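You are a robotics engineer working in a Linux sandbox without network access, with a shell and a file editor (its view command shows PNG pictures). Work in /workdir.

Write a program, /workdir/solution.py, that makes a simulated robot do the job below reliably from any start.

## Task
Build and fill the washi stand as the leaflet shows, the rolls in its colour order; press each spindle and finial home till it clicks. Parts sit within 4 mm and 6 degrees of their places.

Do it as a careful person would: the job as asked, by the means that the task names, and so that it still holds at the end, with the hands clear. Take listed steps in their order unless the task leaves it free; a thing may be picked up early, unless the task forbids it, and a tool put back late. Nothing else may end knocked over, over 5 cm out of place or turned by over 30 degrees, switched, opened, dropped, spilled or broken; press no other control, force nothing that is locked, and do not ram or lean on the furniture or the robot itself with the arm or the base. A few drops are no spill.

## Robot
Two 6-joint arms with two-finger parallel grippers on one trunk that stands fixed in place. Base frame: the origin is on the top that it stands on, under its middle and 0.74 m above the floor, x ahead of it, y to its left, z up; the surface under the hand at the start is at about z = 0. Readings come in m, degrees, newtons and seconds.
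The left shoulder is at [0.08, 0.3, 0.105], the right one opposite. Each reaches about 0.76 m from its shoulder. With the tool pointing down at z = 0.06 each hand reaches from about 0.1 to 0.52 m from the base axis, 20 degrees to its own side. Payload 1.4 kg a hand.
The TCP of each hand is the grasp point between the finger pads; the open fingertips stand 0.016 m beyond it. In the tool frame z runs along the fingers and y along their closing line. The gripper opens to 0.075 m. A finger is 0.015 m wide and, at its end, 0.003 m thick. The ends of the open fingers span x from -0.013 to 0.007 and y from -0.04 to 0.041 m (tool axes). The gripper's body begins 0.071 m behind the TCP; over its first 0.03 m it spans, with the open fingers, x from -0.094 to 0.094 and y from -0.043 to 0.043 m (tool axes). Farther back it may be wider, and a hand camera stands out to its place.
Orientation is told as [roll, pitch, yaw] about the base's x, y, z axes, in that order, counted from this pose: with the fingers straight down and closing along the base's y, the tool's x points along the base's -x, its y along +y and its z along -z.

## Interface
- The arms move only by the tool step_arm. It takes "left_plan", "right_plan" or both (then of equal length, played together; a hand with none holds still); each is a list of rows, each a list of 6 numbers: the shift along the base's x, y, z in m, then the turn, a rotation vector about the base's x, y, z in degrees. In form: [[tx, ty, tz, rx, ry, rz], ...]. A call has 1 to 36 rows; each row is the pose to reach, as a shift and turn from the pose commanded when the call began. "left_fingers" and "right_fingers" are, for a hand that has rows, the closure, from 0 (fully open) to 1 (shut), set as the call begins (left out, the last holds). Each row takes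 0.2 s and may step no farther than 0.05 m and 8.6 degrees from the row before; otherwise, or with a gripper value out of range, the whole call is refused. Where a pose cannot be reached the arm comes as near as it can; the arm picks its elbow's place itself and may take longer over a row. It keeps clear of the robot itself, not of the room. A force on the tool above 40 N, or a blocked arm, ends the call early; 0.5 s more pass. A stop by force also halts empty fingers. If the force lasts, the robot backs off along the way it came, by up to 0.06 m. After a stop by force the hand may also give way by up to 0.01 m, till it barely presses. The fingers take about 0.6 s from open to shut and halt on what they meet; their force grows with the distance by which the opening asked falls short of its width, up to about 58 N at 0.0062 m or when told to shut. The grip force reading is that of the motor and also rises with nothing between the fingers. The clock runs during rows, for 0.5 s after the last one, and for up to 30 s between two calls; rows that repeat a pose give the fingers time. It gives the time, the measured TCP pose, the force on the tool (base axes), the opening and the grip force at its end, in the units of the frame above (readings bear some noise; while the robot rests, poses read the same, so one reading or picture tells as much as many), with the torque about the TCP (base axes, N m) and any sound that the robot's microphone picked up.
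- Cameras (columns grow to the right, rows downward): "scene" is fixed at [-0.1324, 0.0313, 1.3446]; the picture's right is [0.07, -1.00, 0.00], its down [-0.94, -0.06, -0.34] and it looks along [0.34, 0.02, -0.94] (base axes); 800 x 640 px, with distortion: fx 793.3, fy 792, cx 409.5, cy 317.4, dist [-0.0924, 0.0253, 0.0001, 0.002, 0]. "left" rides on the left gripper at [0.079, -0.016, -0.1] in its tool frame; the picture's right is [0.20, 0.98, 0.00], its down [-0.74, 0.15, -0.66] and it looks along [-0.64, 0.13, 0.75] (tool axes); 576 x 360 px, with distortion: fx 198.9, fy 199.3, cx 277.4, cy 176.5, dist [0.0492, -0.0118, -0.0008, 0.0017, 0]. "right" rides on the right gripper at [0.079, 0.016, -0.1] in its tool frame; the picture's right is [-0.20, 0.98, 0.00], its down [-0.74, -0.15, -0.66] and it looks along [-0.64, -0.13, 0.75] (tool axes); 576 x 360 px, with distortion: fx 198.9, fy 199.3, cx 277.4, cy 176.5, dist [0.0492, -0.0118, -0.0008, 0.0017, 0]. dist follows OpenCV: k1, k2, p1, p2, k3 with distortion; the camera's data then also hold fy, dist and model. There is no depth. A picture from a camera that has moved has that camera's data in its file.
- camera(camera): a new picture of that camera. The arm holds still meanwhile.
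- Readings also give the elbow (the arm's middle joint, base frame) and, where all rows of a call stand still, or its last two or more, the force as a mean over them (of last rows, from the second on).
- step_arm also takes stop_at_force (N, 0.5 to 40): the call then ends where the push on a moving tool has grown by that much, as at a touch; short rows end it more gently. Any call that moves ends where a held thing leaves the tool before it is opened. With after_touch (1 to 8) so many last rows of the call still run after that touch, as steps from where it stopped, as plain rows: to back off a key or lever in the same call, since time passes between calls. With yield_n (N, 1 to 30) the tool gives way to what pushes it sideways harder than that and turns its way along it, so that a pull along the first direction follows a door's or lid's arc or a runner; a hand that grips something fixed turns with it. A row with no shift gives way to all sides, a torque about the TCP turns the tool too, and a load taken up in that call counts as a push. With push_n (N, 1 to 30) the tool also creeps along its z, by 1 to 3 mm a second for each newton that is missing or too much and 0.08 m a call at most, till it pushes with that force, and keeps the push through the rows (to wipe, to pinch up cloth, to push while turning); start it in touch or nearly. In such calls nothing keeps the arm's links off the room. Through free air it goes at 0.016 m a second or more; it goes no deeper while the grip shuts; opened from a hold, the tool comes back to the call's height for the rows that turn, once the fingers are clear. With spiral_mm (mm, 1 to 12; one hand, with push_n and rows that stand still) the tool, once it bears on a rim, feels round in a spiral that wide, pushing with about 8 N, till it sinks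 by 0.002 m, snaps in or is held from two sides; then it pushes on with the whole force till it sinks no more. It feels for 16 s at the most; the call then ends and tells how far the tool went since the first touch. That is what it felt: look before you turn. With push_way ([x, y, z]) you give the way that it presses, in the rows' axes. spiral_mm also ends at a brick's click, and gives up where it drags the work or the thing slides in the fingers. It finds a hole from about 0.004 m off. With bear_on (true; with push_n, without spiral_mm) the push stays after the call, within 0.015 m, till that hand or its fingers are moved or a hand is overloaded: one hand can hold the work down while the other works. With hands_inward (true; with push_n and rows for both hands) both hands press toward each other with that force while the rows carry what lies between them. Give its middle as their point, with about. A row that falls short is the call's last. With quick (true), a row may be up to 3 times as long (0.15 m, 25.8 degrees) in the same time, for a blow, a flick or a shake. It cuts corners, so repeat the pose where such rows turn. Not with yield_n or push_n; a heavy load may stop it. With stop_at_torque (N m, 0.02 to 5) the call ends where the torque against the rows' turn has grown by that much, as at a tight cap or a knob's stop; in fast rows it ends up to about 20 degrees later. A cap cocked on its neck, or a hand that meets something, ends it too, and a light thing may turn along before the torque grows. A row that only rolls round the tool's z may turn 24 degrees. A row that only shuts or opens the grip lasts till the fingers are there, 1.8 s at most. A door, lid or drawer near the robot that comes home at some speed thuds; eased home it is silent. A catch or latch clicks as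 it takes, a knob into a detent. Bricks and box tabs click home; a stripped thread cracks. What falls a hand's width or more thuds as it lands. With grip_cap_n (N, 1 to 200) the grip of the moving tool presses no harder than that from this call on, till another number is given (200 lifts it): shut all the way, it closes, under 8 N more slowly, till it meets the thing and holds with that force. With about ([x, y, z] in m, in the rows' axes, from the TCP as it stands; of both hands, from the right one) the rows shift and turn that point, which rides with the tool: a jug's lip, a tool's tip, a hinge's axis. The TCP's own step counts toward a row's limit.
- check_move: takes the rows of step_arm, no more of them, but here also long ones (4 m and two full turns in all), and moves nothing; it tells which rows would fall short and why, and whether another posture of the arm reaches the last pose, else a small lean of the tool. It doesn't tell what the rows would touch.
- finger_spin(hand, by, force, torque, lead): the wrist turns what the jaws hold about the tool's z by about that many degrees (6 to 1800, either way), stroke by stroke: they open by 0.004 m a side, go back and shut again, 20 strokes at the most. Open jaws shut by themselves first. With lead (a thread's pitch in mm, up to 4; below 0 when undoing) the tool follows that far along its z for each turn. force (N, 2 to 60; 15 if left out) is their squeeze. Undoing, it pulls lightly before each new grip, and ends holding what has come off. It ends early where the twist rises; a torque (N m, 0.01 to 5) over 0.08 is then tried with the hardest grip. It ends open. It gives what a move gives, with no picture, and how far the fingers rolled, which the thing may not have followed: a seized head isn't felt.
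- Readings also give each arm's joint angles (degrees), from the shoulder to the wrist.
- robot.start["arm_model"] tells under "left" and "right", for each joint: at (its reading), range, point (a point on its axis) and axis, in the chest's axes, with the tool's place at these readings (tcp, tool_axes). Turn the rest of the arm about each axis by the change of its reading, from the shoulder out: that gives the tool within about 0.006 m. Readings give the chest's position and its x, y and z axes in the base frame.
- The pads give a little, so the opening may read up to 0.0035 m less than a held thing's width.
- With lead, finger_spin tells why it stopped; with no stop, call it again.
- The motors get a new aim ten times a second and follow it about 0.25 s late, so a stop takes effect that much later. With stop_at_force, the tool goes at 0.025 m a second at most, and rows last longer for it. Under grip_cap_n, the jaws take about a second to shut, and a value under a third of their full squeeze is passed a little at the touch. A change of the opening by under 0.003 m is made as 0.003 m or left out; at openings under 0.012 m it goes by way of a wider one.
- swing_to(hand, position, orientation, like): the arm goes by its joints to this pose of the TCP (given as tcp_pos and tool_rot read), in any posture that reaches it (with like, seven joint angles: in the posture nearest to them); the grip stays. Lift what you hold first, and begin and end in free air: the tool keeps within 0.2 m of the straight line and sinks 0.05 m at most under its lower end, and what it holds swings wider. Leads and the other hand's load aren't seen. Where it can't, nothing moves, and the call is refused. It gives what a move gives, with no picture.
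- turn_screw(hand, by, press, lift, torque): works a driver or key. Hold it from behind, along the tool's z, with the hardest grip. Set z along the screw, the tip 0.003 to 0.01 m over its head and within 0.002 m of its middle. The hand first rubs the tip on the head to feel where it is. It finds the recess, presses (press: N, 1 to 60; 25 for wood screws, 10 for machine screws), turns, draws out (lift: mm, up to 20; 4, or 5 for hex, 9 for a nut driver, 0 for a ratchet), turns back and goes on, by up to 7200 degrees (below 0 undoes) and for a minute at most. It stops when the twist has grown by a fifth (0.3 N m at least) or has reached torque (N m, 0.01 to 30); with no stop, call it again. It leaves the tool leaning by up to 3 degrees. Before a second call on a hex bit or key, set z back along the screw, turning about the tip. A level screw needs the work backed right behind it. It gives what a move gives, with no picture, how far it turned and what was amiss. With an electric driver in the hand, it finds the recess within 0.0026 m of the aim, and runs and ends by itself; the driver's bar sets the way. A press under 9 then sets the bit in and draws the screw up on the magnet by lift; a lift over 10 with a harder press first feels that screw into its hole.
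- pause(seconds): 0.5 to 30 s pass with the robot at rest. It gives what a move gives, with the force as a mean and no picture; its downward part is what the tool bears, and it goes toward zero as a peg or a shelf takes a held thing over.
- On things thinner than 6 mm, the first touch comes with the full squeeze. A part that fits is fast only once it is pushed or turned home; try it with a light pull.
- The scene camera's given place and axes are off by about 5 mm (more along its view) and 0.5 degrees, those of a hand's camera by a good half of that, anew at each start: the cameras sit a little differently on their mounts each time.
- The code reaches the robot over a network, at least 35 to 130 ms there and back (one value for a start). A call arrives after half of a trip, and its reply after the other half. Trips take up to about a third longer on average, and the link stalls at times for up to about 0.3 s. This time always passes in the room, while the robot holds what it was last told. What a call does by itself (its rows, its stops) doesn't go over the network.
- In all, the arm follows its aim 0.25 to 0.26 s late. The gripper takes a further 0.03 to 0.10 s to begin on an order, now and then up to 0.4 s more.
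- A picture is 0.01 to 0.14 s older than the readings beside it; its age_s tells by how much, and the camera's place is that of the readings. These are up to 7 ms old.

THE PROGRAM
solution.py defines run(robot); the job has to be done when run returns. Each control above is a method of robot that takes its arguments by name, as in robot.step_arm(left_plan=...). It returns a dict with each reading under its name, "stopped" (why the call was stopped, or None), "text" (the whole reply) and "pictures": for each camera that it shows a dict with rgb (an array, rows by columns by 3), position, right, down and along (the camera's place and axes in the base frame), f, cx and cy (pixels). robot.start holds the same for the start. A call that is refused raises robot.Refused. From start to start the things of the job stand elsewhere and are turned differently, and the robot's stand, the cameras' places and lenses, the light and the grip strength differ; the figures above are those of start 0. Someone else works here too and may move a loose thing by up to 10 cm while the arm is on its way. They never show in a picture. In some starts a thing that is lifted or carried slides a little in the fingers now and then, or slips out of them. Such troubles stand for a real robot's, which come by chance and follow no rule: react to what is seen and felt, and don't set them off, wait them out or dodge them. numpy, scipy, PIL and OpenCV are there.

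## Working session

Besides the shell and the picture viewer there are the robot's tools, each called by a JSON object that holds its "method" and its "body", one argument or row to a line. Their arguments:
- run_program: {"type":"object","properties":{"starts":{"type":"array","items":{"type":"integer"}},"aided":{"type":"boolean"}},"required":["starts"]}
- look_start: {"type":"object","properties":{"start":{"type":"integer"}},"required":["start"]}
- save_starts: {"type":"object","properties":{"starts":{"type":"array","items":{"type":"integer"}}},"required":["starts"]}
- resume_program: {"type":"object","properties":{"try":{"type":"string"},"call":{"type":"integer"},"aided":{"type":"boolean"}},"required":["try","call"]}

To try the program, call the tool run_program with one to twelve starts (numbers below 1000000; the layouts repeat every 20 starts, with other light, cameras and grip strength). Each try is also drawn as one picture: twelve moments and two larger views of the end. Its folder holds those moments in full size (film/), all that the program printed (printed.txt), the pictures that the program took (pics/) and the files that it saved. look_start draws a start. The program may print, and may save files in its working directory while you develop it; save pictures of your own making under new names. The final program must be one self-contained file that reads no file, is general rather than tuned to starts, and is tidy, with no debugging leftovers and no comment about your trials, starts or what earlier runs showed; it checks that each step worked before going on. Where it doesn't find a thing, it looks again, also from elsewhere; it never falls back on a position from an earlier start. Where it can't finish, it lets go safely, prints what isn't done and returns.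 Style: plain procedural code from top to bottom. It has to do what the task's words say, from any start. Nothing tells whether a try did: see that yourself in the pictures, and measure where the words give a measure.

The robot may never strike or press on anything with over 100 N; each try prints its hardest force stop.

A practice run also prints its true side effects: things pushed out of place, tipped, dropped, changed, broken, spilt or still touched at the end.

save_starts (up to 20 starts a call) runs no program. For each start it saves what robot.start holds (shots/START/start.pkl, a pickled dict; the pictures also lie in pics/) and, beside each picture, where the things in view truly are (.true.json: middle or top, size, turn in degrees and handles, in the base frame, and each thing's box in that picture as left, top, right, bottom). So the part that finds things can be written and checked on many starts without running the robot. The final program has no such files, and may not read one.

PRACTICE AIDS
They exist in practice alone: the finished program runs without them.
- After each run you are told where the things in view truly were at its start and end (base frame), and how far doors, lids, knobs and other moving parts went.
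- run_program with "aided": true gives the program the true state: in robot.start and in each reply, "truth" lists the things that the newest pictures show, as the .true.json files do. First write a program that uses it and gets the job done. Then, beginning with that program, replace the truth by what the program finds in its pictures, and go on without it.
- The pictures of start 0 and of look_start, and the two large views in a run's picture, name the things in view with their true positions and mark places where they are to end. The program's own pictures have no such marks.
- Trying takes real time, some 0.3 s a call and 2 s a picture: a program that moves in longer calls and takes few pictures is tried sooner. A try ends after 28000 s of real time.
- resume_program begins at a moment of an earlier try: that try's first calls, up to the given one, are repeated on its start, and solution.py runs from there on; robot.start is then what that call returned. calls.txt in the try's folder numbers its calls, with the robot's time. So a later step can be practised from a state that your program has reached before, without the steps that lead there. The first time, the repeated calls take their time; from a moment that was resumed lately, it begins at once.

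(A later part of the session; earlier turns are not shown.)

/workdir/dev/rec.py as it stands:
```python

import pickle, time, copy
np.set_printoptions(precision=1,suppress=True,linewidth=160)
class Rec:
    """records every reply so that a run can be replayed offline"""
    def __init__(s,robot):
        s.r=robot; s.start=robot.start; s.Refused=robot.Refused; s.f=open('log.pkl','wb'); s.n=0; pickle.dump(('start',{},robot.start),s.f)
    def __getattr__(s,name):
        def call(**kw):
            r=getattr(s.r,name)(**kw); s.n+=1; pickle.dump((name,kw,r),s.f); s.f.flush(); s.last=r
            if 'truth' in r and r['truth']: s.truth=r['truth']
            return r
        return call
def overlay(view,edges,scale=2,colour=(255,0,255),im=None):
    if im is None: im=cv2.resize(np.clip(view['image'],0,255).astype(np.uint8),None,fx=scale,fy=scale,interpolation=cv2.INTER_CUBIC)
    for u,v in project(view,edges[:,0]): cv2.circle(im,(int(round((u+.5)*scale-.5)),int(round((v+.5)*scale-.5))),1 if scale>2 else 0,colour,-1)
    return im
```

View /tmp/c.png

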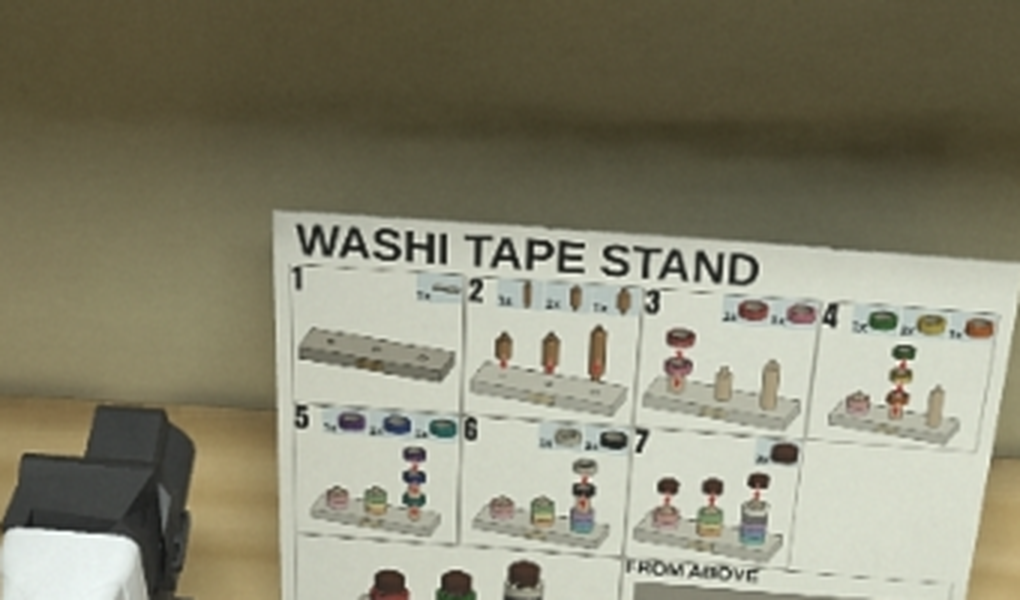

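```bash
cd /workdir && ls && wc -l src/*.py && cat dev/build.sh dev/ed.py && cat src/10_geometry.py
```

```text
dev
pics
runs
shots
solution.py
src
start0
v
  271 src/10_geometry.py
  252 src/20_edges.py
  177 src/30_arms.py
  332 src/35_finding.py
  227 src/40_motion.py
  156 src/50_grips.py
  359 src/60_handling.py
  105 src/70_run.py
 1879 total
cd /workdir; cat src/*.py dev/rec.py dev/trace.py $@ > solution.py; python3 -m pyflakes solution.py 2>/dev/null | head; python3 -c "import runpy; runpy.run_path('solution.py')"
class Ed:
    def __init__(s,p): s.p='/workdir/src/'+p; s.s=open(s.p).read()
    def rep(s,a,b):
        assert s.s.count(a)==1,(s.s.count(a),a); s.s=s.s.replace(a,b); s.save(); return s
    def cut(s,a,b,new=''):
        i=s.s.index(a); j=s.s.index(b,i+1) if b else len(s.s); s.s=s.s[:i]+new+s.s[j:]; s.save(); return s
    def save(s): open(s.p,'w').write(s.s)
"""Build and fill the washi tape stand.

The scene camera finds the board and the loose parts.  Each hand camera is fitted to the
edges of the board and the stand, which also teaches the program how far the arm's readings
are off.  Every part is then looked at, picked, measured in the fingers, steered over its
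seat by eye, put on and checked.  Units are metres, radians where not said otherwise;
poses are 4 x 4 matrices.
"""
import cv2
import numpy as np
from scipy.spatial import ConvexHull
from scipy.spatial.transform import Rotation

# ---------------------------------------------------------------- the job and its things

SPINDLES = ['short', 'medium', 'tall']          # from the robot's left to its right
ROLLS = {'short': ['pink', 'red'],              # the leaflet's colour order, bottom first
         'medium': ['orange', 'yellow', 'green'],
         'tall': ['teal', 'blue', 'purple', 'black', 'white']}
FINIALS = {'short': 'finial 1', 'medium': 'finial 2', 'tall': 'finial 3'}
PARTS = SPINDLES + [colour for size in SPINDLES for colour in ROLLS[size]] + list(FINIALS.values())

MAT_TOP, RACK_TOP, BASE_TOP = 0.007, 0.023, 0.029
BOARD_HALF, RACK_HALF, BASE_HALF = (0.16, 0.34), (0.0225, 0.105), (0.042, 0.12)
MAT_RIM, RACK_AHEAD, BASE_AHEAD, LEAFLET_AHEAD = 0.0047, 0.105, -0.075, 0.172
HOLE_AT = {'short': 0.078, 'medium': 0.0, 'tall': -0.078}
TENON_R = {'short': 0.005, 'medium': 0.0065, 'tall': 0.008}
BODY = {'short': 0.034, 'medium': 0.049, 'tall': 0.079}
TENON, STUD, STUD_R, SPINDLE_R = 0.015, 0.01, 0.005, 0.0127
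ROLL_R, ROLL_BORE, ROLL_H = 0.0214, 0.0145, 0.015
FINIAL_R, FINIAL_H = 0.017, 0.023

# Each part is turned about its z axis.  Sections: (from z, to z, radius there, radius there).
SECTIONS = {'roll': [(-ROLL_H / 2, ROLL_H / 2, ROLL_R, ROLL_R)],
            'finial': [(0, 0.016, FINIAL_R, FINIAL_R), (0.016, FINIAL_H, FINIAL_R, 0.008)]}
for size in SPINDLES:
    PROFILE = [(-TENON, TENON_R[size] - 0.0015), (0.0015 - TENON, TENON_R[size]), (0, TENON_R[size]),
               (0, SPINDLE_R), (BODY[size] - 0.003, SPINDLE_R), (BODY[size], SPINDLE_R - 0.003),
               (BODY[size], STUD_R), (BODY[size] + STUD - 0.001, STUD_R), (BODY[size] + STUD, STUD_R - 0.001)]
    SECTIONS[size] = [(z0, z1, r0, r1) for (z0, r0), (z1, r1) in zip(PROFILE, PROFILE[1:]) if z1 > z0]

# ---------------------------------------------------------------- the robot

SIDE, OTHER = {'left': 1, 'right': -1}, {'left': 'right', 'right': 'left'}
UPPER_ARM, FOREARM, WRIST, HAND, CRANK, ELBOW_BEND = 0.264, 0.2522, 0.0741, 0.1662, 0.044, 0.2403
JOINT_LOW = np.radians([-148, -88, 2, -88, -88, -118])
JOINT_HIGH = np.radians([148, 118, 175, 88, 88, 118])
JOINT_STIFFNESS = np.array([80, 80, 80, 10, 10, 10])        # N m per radian
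FULL_OPENING, CAMERA_R = 0.075, 0.022
TOOL_DOWN = np.diag([-1.0, 1.0, -1.0])
# A finger's outline as its camera sees it, in the tool frame with y counted from the pad.
FINGER_FRONT = np.array([(6.2, 1.8, 19), (6.2, 7.5, -11.3), (6.2, 24, -50.5)]) / 1000
FINGER_BACK = np.array([(-5, -0.5, 16), (-52, 2.2, -36.5)]) / 1000

UP = np.array([0.0, 0.0, 1.0])


class Failed(Exception):
    """A step did not work; the text says why."""


# ---------------------------------------------------------------- poses

def unit(v):
    return v / (np.linalg.norm(v, axis=-1, keepdims=True) + 1e-12)


def turn(vector):
    vector = np.array(vector, float)
    return Rotation.from_rotvec(vector.reshape(-1, 3)).as_matrix().reshape(vector.shape + (3,))


def turn_of(matrix):
    return Rotation.from_matrix(matrix[..., :3, :3]).as_rotvec()


def spin(axis, angle):
    return turn(np.multiply.outer(angle, np.eye(3)[axis]))


def frame(position, axes=np.eye(3)):
    position, axes = np.asarray(position, float), np.asarray(axes, float)
    pose = np.zeros(np.broadcast_shapes(position.shape[:-1], axes.shape[:-2]) + (4, 4))
    pose[..., :3, :3], pose[..., :3, 3], pose[..., 3, 3] = axes, position, 1
    return pose


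def frame_along(position, axis):
    x = unit(np.cross(axis, [0, 1, 0] if abs(axis[1]) < 0.8 else [1, 0, 0]))
    return frame(position, np.column_stack([x, np.cross(unit(axis), x), unit(axis)]))


def inverse(pose):
    return np.linalg.inv(pose)


def place(pose, points):
    """Points given in a frame (or in a stack of frames), in the world."""
    points = np.asarray(points, float)
    if pose.ndim == 2:
        return points @ pose[:3, :3].T + pose[:3, 3]
    return points @ np.swapaxes(pose[..., :3, :3], -1, -2) + pose[..., None, :3, 3]


def raised(pose, height):
    return frame(np.multiply.outer(height, UP)) @ pose


def nudge(step, pivot):
    """The motion that turns by step[:3] about the pivot and then shifts by step[3:]."""
    axes = turn(step[:3])
    return frame(pivot - axes @ pivot + step[3:], axes)


def difference(pose, other):
    """The step that nudges the other pose, about its own origin, onto this one."""
    return np.r_[turn_of(pose[:3, :3] @ other[:3, :3].T), pose[:3, 3] - other[:3, 3]]


def tool_axes(heading, tilt):
    """Fingers down, camera behind them; then tilted so that they point along the heading."""
    return spin(2, heading) @ spin(1, -np.asarray(tilt, float)) @ TOOL_DOWN


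# ---------------------------------------------------------------- arm kinematics

def arm_chain(hand, joints):
    """The tool's pose, and the shoulder, elbow and the two wrist points."""
    swing, shoulder, elbow, pitch, yaw, roll = np.moveaxis(joints, -1, 0)
    plane = spin(2, swing)
    points = [np.array([0.06, 0.3 * SIDE[hand], 0.105]) + 0.02 * plane[..., 0]]
    for length, slope in [(UPPER_ARM, shoulder), (FOREARM, shoulder + elbow - ELBOW_BEND),
                          (WRIST, shoulder + elbow + pitch)]:
        link = plane @ spin(1, slope)
        points.append(points[-1] + length * link[..., 2])
    axes = link @ spin(0, -yaw) @ spin(2, roll)
    tool = frame(points[-1] + HAND * axes[..., 2] + CRANK * axes[..., 0], axes)
    return tool, np.stack(points, -2)


def arm_joints(hand, tool):
    """Joint angles for a tool pose; the elbow comes out straight where it is too far."""
    x, z = tool[..., :3, 0], tool[..., :3, 2]
    wrist = tool[..., :3, 3] - HAND * z - CRANK * x - [0.06, 0.3 * SIDE[hand], 0.105]
    swing = np.arctan2(wrist[..., 1], wrist[..., 0])
    plane = spin(2, swing)
    yaw = np.arcsin(np.clip((z * plane[..., 1]).sum(-1), -1, 1))
    slope = np.arctan2((z * plane[..., 0]).sum(-1), z[..., 2]) % (2 * np.pi)
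    out = np.hypot(wrist[..., 0], wrist[..., 1]) - 0.02 - WRIST * np.sin(slope)
    up = wrist[..., 2] - WRIST * np.cos(slope)
    bend = np.arccos(np.clip((out**2 + up**2 - UPPER_ARM**2 - FOREARM**2)
                             / (2 * UPPER_ARM * FOREARM), -1, 1))
    shoulder = np.arctan2(out, up) - np.arctan2(FOREARM * np.sin(bend),
                                                UPPER_ARM + FOREARM * np.cos(bend))
    unrolled = (plane @ spin(1, slope))[..., 0]
    roll = np.arctan2((x * np.cross(z, unrolled)).sum(-1), (x * unrolled).sum(-1))
    elbow = bend + ELBOW_BEND
    return np.stack([swing, shoulder, elbow, slope - shoulder - elbow, yaw, roll], -1)


def joint_torques(hand, tool, point):
    """What each joint has to bring up for the tool to press down with 1 N at a point that it carries."""
    joints, local = arm_joints(hand, tool), inverse(tool) @ np.r_[point, 1]
    heights = [(arm_chain(hand, joints + 1e-5 * row)[0][..., 2, :] * local).sum(-1) for row in np.eye(6)]
    return (np.stack(heights, -1) - (arm_chain(hand, joints)[0][..., 2, :] * local).sum(-1)[..., None]) / -1e-5


def joint_room(joints):
    """Degrees left to the nearest joint limit or to a nearly straight elbow."""
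    room = np.minimum(joints - JOINT_LOW, JOINT_HIGH - joints).min(-1)
    return np.degrees(np.minimum(room, joints[..., 2] - ELBOW_BEND - 0.3))


# ---------------------------------------------------------------- solids
# A solid is ('hull', planes) or ('turned', pose, sections, bore radius).

def hull(points):
    return ('hull', np.unique(ConvexHull(points).equations.round(9), axis=0))


def box(pose, low, high):
    return hull(place(pose, [(x, y, z) for x in (low[0], high[0]) for y in (low[1], high[1])
                             for z in (low[2], high[2])]))


def slab(pose, half, top):
    return box(pose, (-half[0], -half[1], -0.05), (half[0], half[1], top))


def rod(start, end, radius):
    return ('turned', frame_along(start, end - start), [(0, np.linalg.norm(end - start), radius, radius)], 0)


def kind_of(name):
    return name if name in SPINDLES else 'finial' if name in FINIALS.values() else 'roll'


def width_of(name):
    return 2 * max(section[2] for section in SECTIONS[kind_of(name)])


def part_solids(name, pose):
    return [('turned', pose, SECTIONS[kind_of(name)], ROLL_BORE if kind_of(name) == 'roll' else 0)]


def distance_to(points, solids):
    """For each point, about how far it lies outside the nearest solid."""
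    nearest = np.full(points.shape[:-1], 1.0)
    for solid in solids:
        if solid[0] == 'hull':
            nearest = np.minimum(nearest, (points @ solid[1][:, :3].T + solid[1][:, 3]).max(-1))
            continue
        _, pose, sections, _ = solid
        local = (points - pose[:3, 3]) @ pose[:3, :3]
        out = np.hypot(local[..., 0], local[..., 1])
        for z0, z1, r0, r1 in sections:
            if z1 - z0 > 0.002:
                across, along = out - max(r0, r1), np.abs(local[..., 2] - (z0 + z1) / 2) - (z1 - z0) / 2
                nearest = np.minimum(nearest, np.where((across > 0) & (along > 0), np.hypot(across, along),
                                                       np.maximum(across, along)))
    return nearest


def hidden(points, eye, solids, grow):
    """Which points the solids, grown by so much, hide from the eye."""
    covered = np.zeros(len(points), bool)
    for solid in solids:
        if solid[0] == 'hull':
            outside = points @ solid[1][:, :3].T + solid[1][:, 3] - grow
            rate = (eye - points) @ solid[1][:, :3].T + 1e-12
            enter = np.where(rate < 0, -outside / rate, 0).max(1, initial=0)
            leave = np.where(rate > 0, -outside / rate, 1).min(1, initial=1)
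            covered |= enter < leave
            continue
        _, pose, sections, bore = solid
        start, way = (points - pose[:3, 3]) @ pose[:3, :3], (eye - points) @ pose[:3, :3] + 1e-9
        speed = np.hypot(way[:, 0], way[:, 1])
        nearest = -(start[:, :2] * way[:, :2]).sum(1) / speed**2
        miss = np.hypot(*(start + nearest[:, None] * way).T[:2])
        if not (miss < np.max(sections, 0)[2:].max() + grow).any():
            continue
        # Along each ray: where it enters and leaves a section's slab, and where it cuts deepest.
        z0, z1, r0, r1 = np.array(sections).T[..., None]
        ends = (np.array([z0 - grow * (z0 == z0[0]), z1 + grow * (z1 == z1[-1])]) - start[:, 2]) / way[:, 2]
        enter, leave = np.maximum(ends.min(0), 0), np.minimum(ends.max(0), 1)
        taper = (r1 - r0) / (z1 - z0)
        widening = taper * way[:, 2]
        deepest = nearest + widening * miss / speed / np.sqrt(np.maximum(speed**2 - widening**2, 1e-14))
        along = np.array([enter, leave, np.clip(deepest, enter, leave)])
        out = np.hypot(miss, (along - nearest) * speed)
        within = out[2] < r0 + taper * (start[:, 2] + along[2] * way[:, 2] - z0) + grow
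        covered |= ((enter < leave) & within & (out.max(0) > (bore - grow if bore else -1))).any(0)
    return covered


def gripper_pieces(opening):
    """Corners of the convex pieces of fingers and palm, in the tool frame."""
    tip = [(6.5, 0, 19), (6.5, 2.5, 19), (-5, 0, 16), (-5, 2.5, 16)]
    middle = [(6.5, 0, -11), (6.5, 7.5, -11), (-28, 0, -11), (-28, 4, -11)]
    knee = [(6.5, 0, -51), (6.5, 25, -51), (-64, 0, -51), (-64, 12, -51)]
    root = [(6.5, 0, -70), (6.5, 25, -70), (-94, 0, -66), (-94, 20, -66)]
    pieces = [(np.array(a + b) / 1000 + [0, opening / 2, 0]) * [1, side, 1] for side in (1, -1)
              for a, b in [(tip, middle), (middle, knee), (knee, root)]]
    palm = [(x, y, z) for x in (-94, 6.5) for y in (-47, 47) for z in (-59, -105)]
    return pieces + [np.array(palm) / 1000]


def gripper_solids(tool, opening):
    return [hull(place(tool, piece)) for piece in gripper_pieces(opening)]
```

```bash
cd /workdir && cat src/30_arms.py src/40_motion.py
```

```text
# ---------------------------------------------------------------- what is known

world = {'board': None, 'base': None,      # their poses
         'parts': {},                       # the pose of each part that has been found
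         'fitted': [],                      # the parts that are on the stand for good
         'handled': set(),                  # the parts that have been gripped
         'last seen': {},                   # where parts went missing
         'mirages': [],                     # where parts seemed to be, but were not
         'bad grips': [],                   # hands and tool poses that did not get hold of a part
         'clicked': False,                  # whether the part in hand has clicked
         'hand': None,                      # the hand that worked last
         'grey': {}}                        # the mat's colour to each camera
arms = {}

# An arm's errors: joint zeros, tool turn and shift, foot shift and sag, which stay, and the
# play of the joints and the tool, which changes with every move.
LASTING = np.r_[np.radians([1, 1.5, 1.5, 2.5, 2.5, 2.5, 0.4, 0.4, 0.4]), [0.008] * 6, 0.02, 0.02]
PASSING = np.r_[np.radians([0.15, 0.15, 0.2, 0.3, 0.3, 0.3]), [0.0008] * 3]


def note_pose(hand, read):
    """Take in the pose that a hand reads; what was known of its play fades as it moves."""
    joints, sizes = arm_joints(hand, read), np.r_[LASTING, PASSING]
    arm = arms.setdefault(hand, {'joints': joints, 'errors': 0 * sizes, 'doubt': np.diag(sizes**2),
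                                 'holds': None, 'trued': False})
    kept = np.ones(len(sizes))
    kept[len(LASTING):] = np.exp(-np.abs(joints - arm['joints']).max() / 0.1 - 0.05)
    arm.update(read=read, joints=joints, errors=arm['errors'] * kept,
               doubt=arm['doubt'] * np.outer(kept, kept) + np.diag((1 - kept**2) * sizes**2))


def take_readings(reply):
    world['clicked'] |= any(word in str(reply.get('heard')) for word in ('snap', 'click'))
    for hand in SIDE:
        if hand + '_tcp_pos' in reply:
            axes = Rotation.from_euler('xyz', reply[hand + '_tool_rot'], degrees=True).as_matrix()
            note_pose(hand, frame(reply[hand + '_tcp_pos'], axes @ TOOL_DOWN))
            arms[hand].update(opening=reply[hand + '_width'], force=np.array(reply[hand + '_wrist_force']))
    return reply


def true_tool(hand, joints=None, errors=None):
    """Where the tool truly is when the joints read like this (left out: now)."""
    joints = arms[hand]['joints'] if joints is None else joints
    errors = arms[hand]['errors'] if errors is None else errors
    zeros, twist, shift, foot, sag, play, slack = np.split(errors, [6, 9, 12, 15, 17, 23])
    points = arm_chain(hand, joints)[1][..., :2]
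    levers = np.linalg.norm(points[..., -1:, :] - points[..., :2, :], axis=-1) - 0.25
    tool = arm_chain(hand, joints + zeros + play + (sag * levers) @ np.eye(6)[1:3])[0]
    return frame(foot + slack) @ tool @ frame(shift, turn(twist))


def joints_for(hand, tool):
    """The joint readings at which the tool truly has this pose."""
    joints = arm_joints(hand, tool)
    for _ in range(4):
        joints = arm_joints(hand, tool @ inverse(true_tool(hand, joints))
                            @ arm_chain(hand, joints)[0])
    return joints


def seat_of(size):
    """The pose of a spindle that is home in the base."""
    return world['base'] @ frame([0, HOLE_AT[size], BASE_TOP])


def rack_pose(aside):
    """The pose of a spindle that stands in the rack, so far from its middle."""
    return world['board'] @ frame([RACK_AHEAD, aside, RACK_TOP])


def place_of(name):
    """A part's pose on the finished stand, and how far above that it comes clear."""
    for size in SPINDLES:
        if name == size:
            return seat_of(size), TENON
        if name == FINIALS[size]:
            return raised(seat_of(size), BODY[size]), STUD
        if name in ROLLS[size]:
            below = ROLLS[size].index(name) * ROLL_H
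            return raised(seat_of(size), below + ROLL_H / 2), BODY[size] + STUD - below


def loose_parts():
    return [name for name in PARTS if name not in world['fitted'] + held_parts()]


def missing_parts():
    return [name for name in loose_parts() if name not in world['parts']]


def held_parts():
    return [arm['holds'][0] for arm in arms.values() if arm['holds']]


def table_solids(but=()):
    """The board with its rack, the base and the parts that are not in a hand."""
    solids = [slab(world['board'], BOARD_HALF, MAT_TOP), slab(world['base'], BASE_HALF, BASE_TOP),
              slab(world['board'] @ frame([RACK_AHEAD, 0, 0]), RACK_HALF, RACK_TOP)]
    for name, pose in world['parts'].items():
        if name not in but and name not in held_parts():
            solids += part_solids(name, pose)
    return solids


def furniture():
    """The leaflet, the camera mast and the arms' feet."""
    leaflet = [(LEAFLET_AHEAD + x, y, z) for y in (-0.24, 0.24)
               for x, z in [(-0.003, 0), (0.138, 0.27), (0.3, 0.27), (0.3, 0)]]
    feet = [solid for y in (0.3, -0.3) for solid in
            (rod(np.array([0.06, y, 0]), np.array([0.06, y, 0.14]), 0.048),
             slab(frame([0.06, y, 0]), (0.036, 0.1), 0.02))]
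    return feet + [hull(place(world['board'], leaflet)), rod(0 * UP, 0.04 * UP, 0.05),
                   rod(0 * UP, 0.09 * UP, 0.04), rod(0 * UP, np.array([-0.1, 0, 0.7]), 0.03)]


def arm_solids(hand, tool=None):
    tool = true_tool(hand) if tool is None else tool
    links = arm_chain(hand, arm_joints(hand, tool))[1]
    return ([rod(a - 0.04 * unit(b - a), b + 0.04 * unit(b - a), 0.045) for a, b in zip(links, links[1:])]
            + [box(tool, (-0.097, -0.065, -0.19), (0.01, 0.065, 0.02)),
               box(tool, (0, -0.04, -0.135), (0.11, 0.04, -0.08))])


def fit_mount(view, hand):
    """Find the camera's true pose on the tool from the outline of the fingers in its picture."""
    given = inverse(arms[hand]['read']) @ view['camera']
    chains = [(chain + [0, arms[hand]['opening'] / 2, 0]) * [1, side, 1]
              for side in (1, -1) for chain in (FINGER_FRONT, FINGER_BACK)]
    outline = np.vstack([line(a, b)[2:-2] for chain in chains for a, b in zip(chain, chain[1:])])
    result = fit(dict(view, camera=given), lambda motion: carried(motion, outline),
                 given[:3, 3], spread_of(0.3, 3))
    arms[hand].update(given=given, mount=inverse(result['motion']) @ given)


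def settle_view(view, hand):
    """Fit a hand camera's picture to the board and the stand, and learn from the misfit."""
    arm = arms[hand]

    def aim():
        view['tool'] = true_tool(hand)
        view['camera'] = view['tool'] @ arm['mount']
        view['blockers'] = (gripper_solids(view['tool'], arm['opening']) + furniture()
                            + arm_solids(OTHER[hand]))
        if arm['holds']:
            view['blockers'] += part_solids(arm['holds'][0], view['tool'] @ arm['holds'][1])

    aim()
    tool, eye = view['tool'], view['camera'][:3, 3]
    slopes = np.column_stack([difference(true_tool(hand, errors=arm['errors'] + 1e-5 * row), tool)
                              for row in np.eye(len(arm['errors']))]) / 1e-5
    spread = slopes @ arm['doubt'] @ slopes.T
    outline = np.vstack([board_outline(world['board']), stand_outline(eye)])
    solids = table_solids()

    def edges_after(motion):
        back = inverse(motion)
        moved = dict(view, camera=back @ view['camera'], blockers=[])
        edges = carried(motion, visible_edges(moved, outline, solids))
        return edges[~hidden(edges[:, 0], eye, view['blockers'], 0.0015)]

    result = fit(view, edges_after, tool[:3, 3], spread)
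    if result['share'] < 0.55 and result['count'] > 150:
        wider = fit(view, edges_after, tool[:3, 3], 6 * spread)
        if wider['share'] > result['share'] + 0.15:
            result, spread, arm['doubt'] = wider, 6 * spread, 6 * arm['doubt']
    view['settled'] = result['share'] > 0.45 and result['count'] > 60
    if view['settled']:
        step = difference(inverse(result['motion']) @ tool, tool)
        gain = arm['doubt'] @ slopes.T @ np.linalg.inv(spread)
        left_over = np.linalg.inv(np.linalg.inv(spread) + result['told'] / 2)
        arm['errors'] = arm['errors'] + gain @ step
        arm['doubt'] = arm['doubt'] - gain @ (spread - left_over) @ gain.T
        aim()
    return view


# ---------------------------------------------------------------- keeping clear

def skin(corners, spacing):
    """Points spread over the surface of a convex piece."""
    points = []
    for triangle in corners[ConvexHull(corners).simplices]:
        count = int(np.linalg.norm(triangle - triangle[[1, 2, 0]], axis=1).max() / 0.002) + 1
        points += [np.array([a, b, count - a - b]) @ triangle / count
                   for a in range(count + 1) for b in range(count + 1 - a)]
    kept, points = list(corners), np.array(points)
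    gaps = np.linalg.norm(points[:, None] - corners, axis=-1).min(1)
    while gaps.max() > spacing:
        kept.append(points[gaps.argmax()])
        gaps = np.minimum(gaps, np.linalg.norm(points - kept[-1], axis=1))
    return np.array(kept)


FINGER_SKIN = np.vstack([skin(piece, spacing) for piece, spacing
                         in zip(gripper_pieces(0), (0.005, 0.011, 0.016))])
PALM_SKIN = skin(gripper_pieces(0)[-1], 0.018)


def hand_balls(hand, opening, holds=None):
    """The hand, its camera and what it holds, as balls (x, y, z, radius) in the tool frame."""
    finger = FINGER_SKIN + [0, opening / 2, 0]
    points = np.vstack([finger, finger * [1, -1, 1], PALM_SKIN])
    if holds:
        rims = [circle(z * UP, r)[::6, 0] for z0, z1, r0, r1 in SECTIONS[kind_of(holds[0])]
                for z, r in zip(np.linspace(z0, z1, 4), np.linspace(r0, r1, 4))]
        points = np.vstack([points, place(holds[1], np.vstack(rims))])
    camera = np.array([0.086, -0.017 * SIDE[hand], -0.106])
    stalk = [np.r_[point, 0.01] for point in np.linspace([0, 0, -0.1], camera, 5)]
    motor = [(-CRANK, 0, z, 0.04) for z in (-0.12, -0.15, -0.18)]
    return np.vstack([np.column_stack([points, np.zeros(len(points))]), stalk, motor,
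                      np.r_[camera, CAMERA_R]])


def room_solids(hand, other_tool=None):
    """All that a hand has to keep clear of beside the known things of the job."""
    table = ('hull', np.array([[0, 0, 1.0, 0]]))
    unknown = [rack_pose(0)] if 'tall' in missing_parts() else []
    return ([table] + furniture() + arm_solids(OTHER[hand], other_tool)
            + [solid for pose in unknown for solid in part_solids('tall', pose)])


def guard_gap(hand, tools):
    """For each tool pose, how much nearer to its own body the robot would let the hand come."""
    balls = np.array([(x, side * y, z, radius) for side in (1, -1) for x, y, z, radius
                      in [(-4, 36, -1, 23), (-7, 47, -61, 28), (-71, 39, -68, 38)]]
                     + [(82, -19 * SIDE[hand], -119, 25)]) / 1000
    points = place(tools, balls[:, :3])
    own = arm_chain(hand, arm_joints(hand, tools))[1][..., None, :, :]
    other = arm_chain(OTHER[hand], parked_joints(OTHER[hand]))[1]
    rods = [(links[..., 0, :], links[..., 1, :], 0.04) for links in (own, other)]
    rods += [(0 * UP, 0.035 * UP, 0.046), (0 * UP, 0.11 * UP, 0.02)]
    for y in (0.3, -0.3):
        rods += [((0.066, y - 0.079, 0.037), (0.066, y + 0.079, 0.037), 0.03),
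                 ((0.064, y, 0), (0.064, y, 0.136), 0.034)]
    gaps = []
    for start, end, radius in rods:
        way, out = np.subtract(end, start), points - start
        share = np.clip((out * way).sum(-1) / (way * way).sum(-1), 0, 1)
        gaps.append(np.linalg.norm(out - share[..., None] * way, axis=-1) - radius - balls[:, 3])
    return np.min(gaps, (0, -1))


def leeway(hand, tools):
    """Degrees left to the nearest joint limit, or less where the hand nears the robot's body."""
    return np.minimum(joint_room(arm_joints(hand, tools)), 4 + 600 * guard_gap(hand, tools))


def clearance(hand, tools, balls, solids):
    """For each tool pose, the least gap between the hand or its forearm and the solids."""
    if not len(tools):
        return np.zeros(0)
    links = arm_chain(hand, arm_joints(hand, tools))[1]
    forearm = np.concatenate([np.linspace(links[:, 1], links[:, 2], 6, axis=1), links[:, 3:]], 1)
    points = np.concatenate([place(tools, balls[:, :3]), forearm], 1)
    return (distance_to(points, solids) - np.r_[balls[:, 3], [0.045] * 7]).min(1)


# ---------------------------------------------------------------- moving

def step(robot, hand, poses, origin=None, **options):
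    """Take a hand through poses, given as it would read them, from where it is or from an origin."""
    origin = arms[hand]['read'] if origin is None else origin
    rows = [np.r_[pose[:3, 3] - origin[:3, 3], np.degrees(difference(pose, origin)[:3])].tolist()
            for pose in poses]
    reply = take_readings(robot.step_arm(**{hand + '_plan': rows}, **options))
    if arms[hand]['holds'] and arms[hand]['opening'] < arms[hand]['gripped'] - 0.005:
        lose(hand)
    return reply


def lose(hand):
    """Note that a part has left the fingers, and where."""
    name, held = arms[hand]['holds']
    arms[hand]['holds'] = None
    world['parts'].pop(name, None)
    world['last seen'][name] = middle_of(name, true_tool(hand) @ held)
    raise Failed('it slipped from the fingers')


def closure(opening):
    return float(np.clip(1 - opening / FULL_OPENING, 0, 1))


def set_fingers(robot, hand, opening, force=200):
    return step(robot, hand, [arms[hand]['read']], grip_cap_n=force, **{hand + '_fingers': closure(opening)})


def in_strides(poses, stride):
    """So few of a dense run of poses that no row is much longer than the stride or 7 degrees."""
    turns = np.linalg.norm(turn_of(poses[1:, :3, :3] @ np.swapaxes(poses[:-1, :3, :3], 1, 2)), axis=1)
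    shifts = np.linalg.norm(np.diff(poses[:, :3, 3], axis=0), axis=1)
    run = np.r_[0, np.cumsum(np.maximum(shifts / stride, turns / np.radians(7)))]
    count = int(run[-1]) + 1
    return poses[np.abs(run[:, None] - np.linspace(0, run[-1], count + 1)[1:]).argmin(0)]


def through(corners, count):
    return np.vstack([np.linspace(a, b, count) for a, b in zip(corners, corners[1:])])


def route(hand, goal, opening):
    """Joint angles to pass on a way to the goal that keeps clear of everything."""
    arm = arms[hand]
    start, end = arm_joints(hand, true_tool(hand)), arm_joints(hand, goal)
    balls = hand_balls(hand, max(opening, arm['opening']), arm['holds'])
    solids = table_solids() + room_solids(hand)
    ends = np.array([true_tool(hand), goal])

    def gaps(tools):
        return np.minimum(clearance(hand, tools, balls, solids), guard_gap(hand, tools))

    at_ends = gaps(ends) - 0.003
    lift, chance = np.radians([0, -1, 0, 0, 0, 0]), np.random.default_rng(0)
    ways = [[start, start + a * lift, end + b * lift, end]
            for a in (0, 6, 12, 20, 30) for b in (0, 6, 12, 20, 30)]
    for scatter in chance.normal(size=(150, 6)) * [0.4, 0.3, 0.4, 0.4, 0.4, 0.4]:
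        middle = np.clip((start + end) / 2 + 15 * lift + scatter, JOINT_LOW + 0.1, JOINT_HIGH - 0.1)
        ways.append([start, start + 8 * lift, middle, end + 8 * lift, end])
    ways.sort(key=lambda way: np.linalg.norm(np.diff(way, axis=0), axis=1).sum())
    for margin in (0.03, 0.015, 0.004):
        for way in ways:
            tools = in_strides(arm_chain(hand, through(way, 100))[0], 0.02)
            away = np.linalg.norm(tools[:, None, :3, 3] - ends[:, :3, 3], axis=-1)
            needed = np.minimum((at_ends + 0.15 * away).min(1), margin)
            if all((gaps(tools[k::3]) > needed[k::3]).all() for k in range(min(3, len(tools)))):
                return way
    raise Failed(f'the {hand} arm has no clear way')


def travel(robot, hand, goal, opening=None):
    """Take a hand through free air to a pose, first straight up if it is among things."""
    lifts = raised(true_tool(hand), np.arange(0, 0.13, 0.01))
    gaps = clearance(hand, lifts, hand_balls(hand, arms[hand]['opening'], arms[hand]['holds']),
                     table_solids() + room_solids(hand))
    clear = (np.minimum(gaps, 0.01) - (leeway(hand, lifts) < 0)).argmax()
    if clear:
        glide(robot, hand, lifts[clear])
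    fingers = {} if opening is None else {hand + '_fingers': closure(opening)}
    tools = arm_chain(hand, through(route(hand, goal, opening or arms[hand]['opening']), 400))[0]
    joints = np.clip(joints_for(hand, tools), JOINT_LOW + 0.01, JOINT_HIGH - 0.01)
    poses, origin = in_strides(arm_chain(hand, joints)[0], 0.04), arms[hand]['read']
    for rows in np.array_split(np.concatenate([poses, poses[-1:]]), len(poses) // 36 + 1):
        reply, origin = step(robot, hand, rows, origin, **fingers), rows[-1]
        if reply['stopped']:
            step(robot, hand, [arms[hand]['read']] * 3)
            raise Failed(f"the {hand} arm was stopped: {reply['stopped']}")
        if np.linalg.norm(difference(origin, arms[hand]['read'])[3:]) > 0.03:
            raise Failed(f'the {hand} arm did not get there')


def glide(robot, hand, goal, stride=0.02, **options):
    """Take a hand straight to a pose."""
    read = arms[hand]['read']
    change = difference(arm_chain(hand, joints_for(hand, goal))[0], read)
    count = int(max(np.linalg.norm(change[3:]) / stride, np.linalg.norm(change[:3]) / 0.1)) + 1
    shares = np.minimum(np.arange(1, min(count + 2, 37)) / count, 1)
    return step(robot, hand, [nudge(change * share, read[:3, 3]) @ read for share in shares], **options)


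def settle(robot, hand, goal, within=0.001, tries=6):
    """Correct a hand's pose till the soft joints have brought it to the goal."""
    for _ in range(tries):
        off = difference(goal, true_tool(hand))
        if np.linalg.norm(off[3:] * [1, 1, 0.6]) < within and np.linalg.norm(off[:3]) < 0.02:
            return
        glide(robot, hand, goal)


def shift(robot, hand, height):
    """Move a hand's command straight up or down, wherever the hand has got to."""
    count = int(abs(height) / 0.02) + 1
    return step(robot, hand, raised(arms[hand]['read'], height * np.minimum(np.arange(1, count + 2) / count, 1)))


def parked_joints(hand):
    """A drawn-in posture, swung away from the stand."""
    swing = SIDE[hand] * np.clip(0.3 + 3 * SIDE[hand] * world['board'][1, 3], 0, 0.9)
    return np.r_[swing, np.radians([-28, 118, 72, 0, 0])]


def parked(hand):
    return arm_chain(hand, parked_joints(hand))[0]


def park(robot, hand):
    if np.linalg.norm(difference(parked(hand), true_tool(hand))[3:]) > 0.03:
        travel(robot, hand, parked(hand))


def viewpoint(hand, spot, distance, swing=0.0):
    """A tool pose with room around it from which the hand's camera sees a spot, or None."""
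    outward = np.arctan2(spot[1] - 0.3 * SIDE[hand], spot[0] - 0.06)
    turns, tilts, extra = np.mgrid[-0.9:0.91:0.3, -0.1:0.9:0.15, 0:0.13:0.04].reshape(3, -1)
    tools = frame(spot, tool_axes(outward + swing + turns, tilts)) @ frame(np.outer(distance + extra, -UP))
    solids = table_solids() + room_solids(hand, parked(OTHER[hand]))
    gap = clearance(hand, tools, hand_balls(hand, FULL_OPENING), solids)
    possible = (leeway(hand, tools) > 10) & (gap > 0.035)
    neighbours = [solid for solid in table_solids()[3:] if distance_to(spot, [solid]) > 0.02]
    blocked = hidden((tools @ arms[hand]['mount'])[:, :3, 3], spot, neighbours, 0.015)
    cost = np.abs(turns) + np.abs(tilts - 0.2) + 8 * extra + blocked
    return tools[possible][cost[possible].argmin()] if possible.any() else None
```

```bash
cd /workdir && cat src/50_grips.py src/70_run.py
```

```text
# ---------------------------------------------------------------- choosing a grip

PINCH = np.array([-0.003, 0, 0.0117])           # the point of the tool that goes on a part's axis
TURNS = frame(np.zeros(3), spin(2, np.radians(np.arange(0, 360, 10))))
LEANS = np.radians(np.r_[-140:-60:10, -60:61:5, 70:141:10])
WIDE, NARROW = 0.016, 0.008                     # how much wider than a part the fingers open
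HOVER = 0.055


def grips_at(heights, leans, width, against):
    """Tool poses on a part: where on its axis, how far leaning from it, and what speaks against each."""
    heights = np.broadcast_to(heights, leans.shape)
    return {'poses': frame(np.outer(heights, UP), tool_axes(0, leans)) @ frame(-PINCH),
            'width': width, 'against': against}


def peg_grips(shoulder, way, length, radius):
    """Grips on a spindle's tenon or stud that keep the fingers just off its shoulder."""
    corners = np.array([(6.5, 0, -30), (6.5, 0, 18), (-9, 0, 17), (-48, 0, -30)]) / 1000
    leans = LEANS[np.abs(np.cos(LEANS)) < 0.7]
    finger = (through(corners, 40) - PINCH) @ np.swapaxes(tool_axes(0, leans), 1, 2)
    back = -way * finger[..., 2]
    off = np.where(np.abs(finger[..., 0]) < SPINDLE_R, back, -1).max(1) + 0.002
    begins = off - np.where(np.abs(finger[..., 0]) < 0.001, back, -1).max(1)
    good = length - begins > 0.0065
    return grips_at(shoulder + way * off[good], leans[good], 2 * radius, 0.1 + 0.002 / (length - begins[good]))


def grip_sets(name):
    """The usual grips on a part, then others for tight spots; those on pegs serve only to shift it."""
    if name in SPINDLES:
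        against = 0.2 * np.minimum(LEANS**2, 1)
        return [grips_at(min(0.7 * BODY[name], 0.048), LEANS, width_of(name), against),
                grips_at(0.4 * BODY[name], LEANS, width_of(name), against + 0.2),
                peg_grips(0, -1, TENON, TENON_R[name]), peg_grips(BODY[name], 1, STUD, STUD_R)]
    tips = np.maximum(0.0053 * np.cos(LEANS) + 0.0095 * np.abs(np.sin(LEANS)), 0.005)
    lowest, against = SECTIONS[kind_of(name)][0][0] + 0.0022 + tips, 0.4 * np.minimum(LEANS**2, 1)
    return [grips_at(lowest, LEANS, width_of(name), against),
            grips_at(lowest + 0.003, LEANS, width_of(name), against + 0.25)]


def backed_off(tool, distance):
    """The tool drawn back as nearly upward as it can go in the plane of its fingers."""
    across = tool[..., :3, 1]
    return frame(distance * unit(UP - across[..., 2:] * across)) @ tool


def best_turns(hand, name, pose, grips, margins, rise):
    """For each grip on a part in this pose: the best tool pose round the part, its merit and opening.

    A merit near 1 is ample room for the joints and the hand, one below 0 is none.
    """
    tools = pose @ TURNS @ grips['poses'][:, None]
    ends = np.array([tools, backed_off(tools, rise)])
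    room = joint_room(arm_joints(hand, ends.reshape(-1, 4, 4))).reshape(ends.shape[:3]).min(0)
    possible = (room > 4) & (tools[..., 2, 2] < -0.45) & (np.abs(tools[..., 2, 1]) < 0.65)
    guard = np.zeros(room.shape)
    guard[possible] = guard_gap(hand, ends[:, possible]).min(0)
    possible &= guard > -0.012
    ease = (np.minimum(room / 14, 1) + room / 400 - 0.4 * np.abs(tools[..., 2, 1])
            - 60 * np.maximum(0.015 - guard, 0))
    for other, bad in world['bad grips']:
        ease -= 0.4 * (other == hand) * (np.linalg.norm((tools - bad) * [1, 1, 1, 15], axis=(-2, -1)) < 0.6)
    solids = table_solids(but=[name]) + room_solids(hand, parked(OTHER[hand]))
    merit, openings = np.full(room.shape, -1.0), np.zeros(room.shape)
    for margin in margins:
        balls = hand_balls(hand, grips['width'] + margin)
        balls[:, 3] += 0.03 * np.linalg.norm(balls[:, :3] * [1, 0, 1] - [0, 0, 0.017], axis=1)
        free = possible & (merit.max(1, keepdims=True) < np.maximum(ease - 0.25, 0.01))
        free[free] = clearance(hand, tools[free], balls, solids) > 0
        gap = np.minimum(*(clearance(hand, backed_off(tools[free], back), balls, solids)
                           for back in (0.004, 0.018)))
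        value = np.minimum(gap / 0.005, 1) + ease[free] - 1 - 0.2 * (margin != margins[0])
        value = np.where(gap > 0, np.maximum(value, 0.01 * np.exp(value)), -1)
        openings[free] = np.where(value > merit[free], grips['width'] + margin, openings[free])
        merit[free] = np.maximum(merit[free], value)
    best = np.arange(len(tools)), merit.argmax(1)
    return {'tools': tools[best], 'merit': merit[best], 'opening': openings[best]}


def ways_at(name, pose, grips, margins=(WIDE, NARROW), rise=HOVER):
    return {hand: best_turns(hand, name, pose, grips, margins, rise) for hand in SIDE}


def best_move(grips, taking, leaving, favoured=None):
    """The hand and grip that do best both where a part is taken and where it is left."""
    moves = []
    for hand in SIDE:
        merit = np.minimum(taking[hand]['merit'], leaving[hand]['merit'])
        merit = np.where(merit > 0, np.maximum(merit - grips['against'], merit / 100), -1)
        k = merit.argmax()
        moves.append({'hand': hand, 'merit': merit[k], 'tool': taking[hand]['tools'][k], 'rest': None,
                      'opening': taking[hand]['opening'][k], 'width': grips['width']})
    return max(moves, key=lambda move: move['merit'] * (1.08 if move['hand'] == favoured else 1))


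def free_poses(name):
    """Poses in which a part can rest on open, level ground; roomy ones near the stand first."""
    spots = np.mgrid[0.14:0.45:0.02, -0.3:0.31:0.02, 0:1].reshape(3, -1).T + [0, world['board'][1, 3], 0]
    spots[:, 2] = ground(spots)
    level = np.ptp(ground(spots[:, None] + circle(0 * UP, 0.035)[::10, 0]), axis=1) == 0
    gap = distance_to(spots + 0.015 * UP, table_solids(but=[name])[1:] + furniture())
    worth = np.minimum(gap, 0.08) + 4 * spots[:, 2] - 0.1 * np.linalg.norm(spots - seat_of('medium')[:3, 3] * [1, 0.5, 1], axis=1)
    chosen = []
    for k in np.argsort(-worth):
        if level[k] and gap[k] > 0.045 and all(np.linalg.norm(spots[k] - spot) > 0.05 for spot in chosen):
            chosen.append(spots[k])
    poses = resting_poses(name, False)[::2] + (resting_poses(name, True)[1:] if kind_of(name) == 'finial' else [])
    pairs = sorted(((a, b) for a in range(min(len(chosen), 12)) for b in range(len(poses))),
                   key=lambda pair: pair[0] // 3 + 9 * (pair[1] > 0 and name not in SPINDLES))
    return [frame(chosen[a]) @ poses[b] for a, b in pairs]


def best_take(name, pose):
    """The merit of the best way to take hold of a part at all."""
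    takings = [(grips, ways_at(name, pose, grips)) for grips in grip_sets(name)]
    return max(best_move(grips, taking, taking)['merit'] for grips, taking in takings)


def plan_move(name, favoured=None, aside=False):
    """How to take a part: straight to its place or, where no grip serves both, to a resting pose."""
    sets, (seat, rise) = grip_sets(name), place_of(name)
    takings, seatings, best = [], [], {'merit': -1}
    for grips in sets:
        takings.append(ways_at(name, world['parts'][name], grips))
        if grips['width'] == width_of(name) and not aside:
            seatings.append(ways_at(name, seat, grips, (NARROW,), rise + 0.015))
            best = max(best, best_move(grips, takings[-1], seatings[-1], favoured), key=lambda move: move['merit'])
            if best['merit'] > 0.4:
                return best
    reachable = [best_move(grips, taking, taking)['merit'] for grips, taking in zip(sets, takings)]
    for pose in free_poses(name) if max(reachable) > best['merit'] else []:
        onward = 1 if aside else best_move(sets[0], ways_at(name, pose, sets[0]), seatings[0])['merit']
        for grips, taking, merit in zip(sets, takings, reachable):
            if min(merit, 0.5 * onward) > max(best['merit'], 0):
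                move = best_move(grips, taking, ways_at(name, pose, grips, (NARROW,)), favoured)
                if min(move['merit'], 0.5 * onward) > best['merit']:
                    best = dict(move, merit=min(move['merit'], 0.5 * onward), rest=pose)
        if best['merit'] > min(0.35, 0.8 * max(reachable)):
            break
    return best


def centred(pose):
    """A part's pose in the tool frame once the closing fingers have squared it up."""
    return frame_along(pose[:3, 3] * [1, 0, 1], pose[:3, 2] * [1, 0, 1])


def tool_for(hand, pose, like):
    """The tool pose, near the given one, that brings the held part to this pose."""
    part = like @ arms[hand]['holds'][1]
    swing = np.cross(part[:3, 2], pose[:3, 2])
    swing = unit(swing) * np.arctan2(np.linalg.norm(swing), part[:3, 2] @ pose[:3, 2])
    return nudge(np.r_[swing, pose[:3, 3] - part[:3, 3]], part[:3, 3]) @ like




# ---------------------------------------------------------------- the job

def press_home(robot, name, hand):
    """Press a part that sits in its place till it clicks, with a new grip where that is needed."""
    for again in range(3):
        if world['clicked']:
            break
        if name in held_parts() and (again or wrist_lever(hand, true_tool(hand), place_of(name)[0][:3, 3]) > 0.075):
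            let_go(robot, hand, raised(place_of(name)[0], 0.002), 0.04)
        if name not in held_parts():
            hand = grip_to_press(robot, name)
        press(robot, hand)
    if not world['clicked']:
        raise Failed('it does not click')
    if name in held_parts():
        let_go(robot, hand, place_of(name)[0], 0.045)
    return hand


def make_room(robot, name):
    """If a part can hardly be gripped, deal first with the neighbour that is most in the way."""
    pose = world['parts'][name]
    now = best_take(name, pose)
    gains = {}
    for other in loose_parts() if now < 0.25 else []:
        if other != name and other in world['parts'] and np.linalg.norm(world['parts'][other][:3, 3] - pose[:3, 3]) < 0.16:
            there = world['parts'].pop(other)
            gains[other] = best_take(name, pose) - max(now, 0)
            world['parts'][other] = there
    other = max(gains, key=gains.get, default=None)
    if other is None or gains[other] < 0.2:
        return False
    if name in SPINDLES and other == 'tall':
        add_part(robot, other)
    else:
        locate(robot, other)
        put_down(robot, *take(robot, other, aside=True))
    return True


def free_hands(robot):
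    for hand in SIDE:
        if arms[hand]['holds']:
            put_down(robot, hand)


def add_part(robot, name):
    """Get one part to its place and see it there, trying again when something goes wrong."""
    troubles, offered = [], False
    for _ in range(16):
        try:
            offered, hand = offered and name not in held_parts(), world['hand']
            free_hands(robot)
            offered = offered and is_on_stand(robot, name)
            if not offered:
                locate(robot, name)
                if (troubles or name in SPINDLES[:2]) and make_room(robot, name):
                    continue
                hand, rest = take(robot, name)
                if rest is not None:
                    put_down(robot, hand, rest)
                    continue
                offered = True
                (thread_roll if kind_of(name) == 'roll' else start_in)(robot, hand)
            if kind_of(name) != 'roll':
                hand = press_home(robot, name, hand)
            if not (is_in_place(look(robot, hand), name) or is_on_stand(robot, name)):
                raise Failed('it is not seen in its place')
            world['fitted'].append(name)
            world['clicked'] = False
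            return
        except (Failed, robot.Refused) as why:
            print(f'{name}: {why}')
            troubles.append(str(why))
            if troubles.count(str(why)) > 4:
                break
    raise Failed(f'{name} could not be put in its place')


def run(robot):
    take_readings(robot.start)
    for hand in SIDE:
        fit_mount(make_view(hand, robot.start['pictures'][hand]), hand)
    try:
        spot_parts(scene_view(robot.start['pictures']['scene']), PARTS, world['board'][:3, 3], 0.7)
        search(robot, PARTS)
    except (Failed, robot.Refused) as why:
        print(f'First survey: {why}')
    try:
        if 'scene camera' not in world:
            overview(robot)
        for name in PARTS:
            if name not in world['fitted']:
                add_part(robot, name)
        print('The stand is built and filled.')
    except (Failed, robot.Refused) as why:
        print(f'Stopped: {why}. Not done:', ', '.join(name for name in PARTS if name not in world['fitted']))
    for hand in SIDE:
        try:
            free_hands(robot)
            park(robot, hand)
        except (Failed, robot.Refused) as why:
            print(f'The {hand} arm could not be drawn in: {why}')
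```

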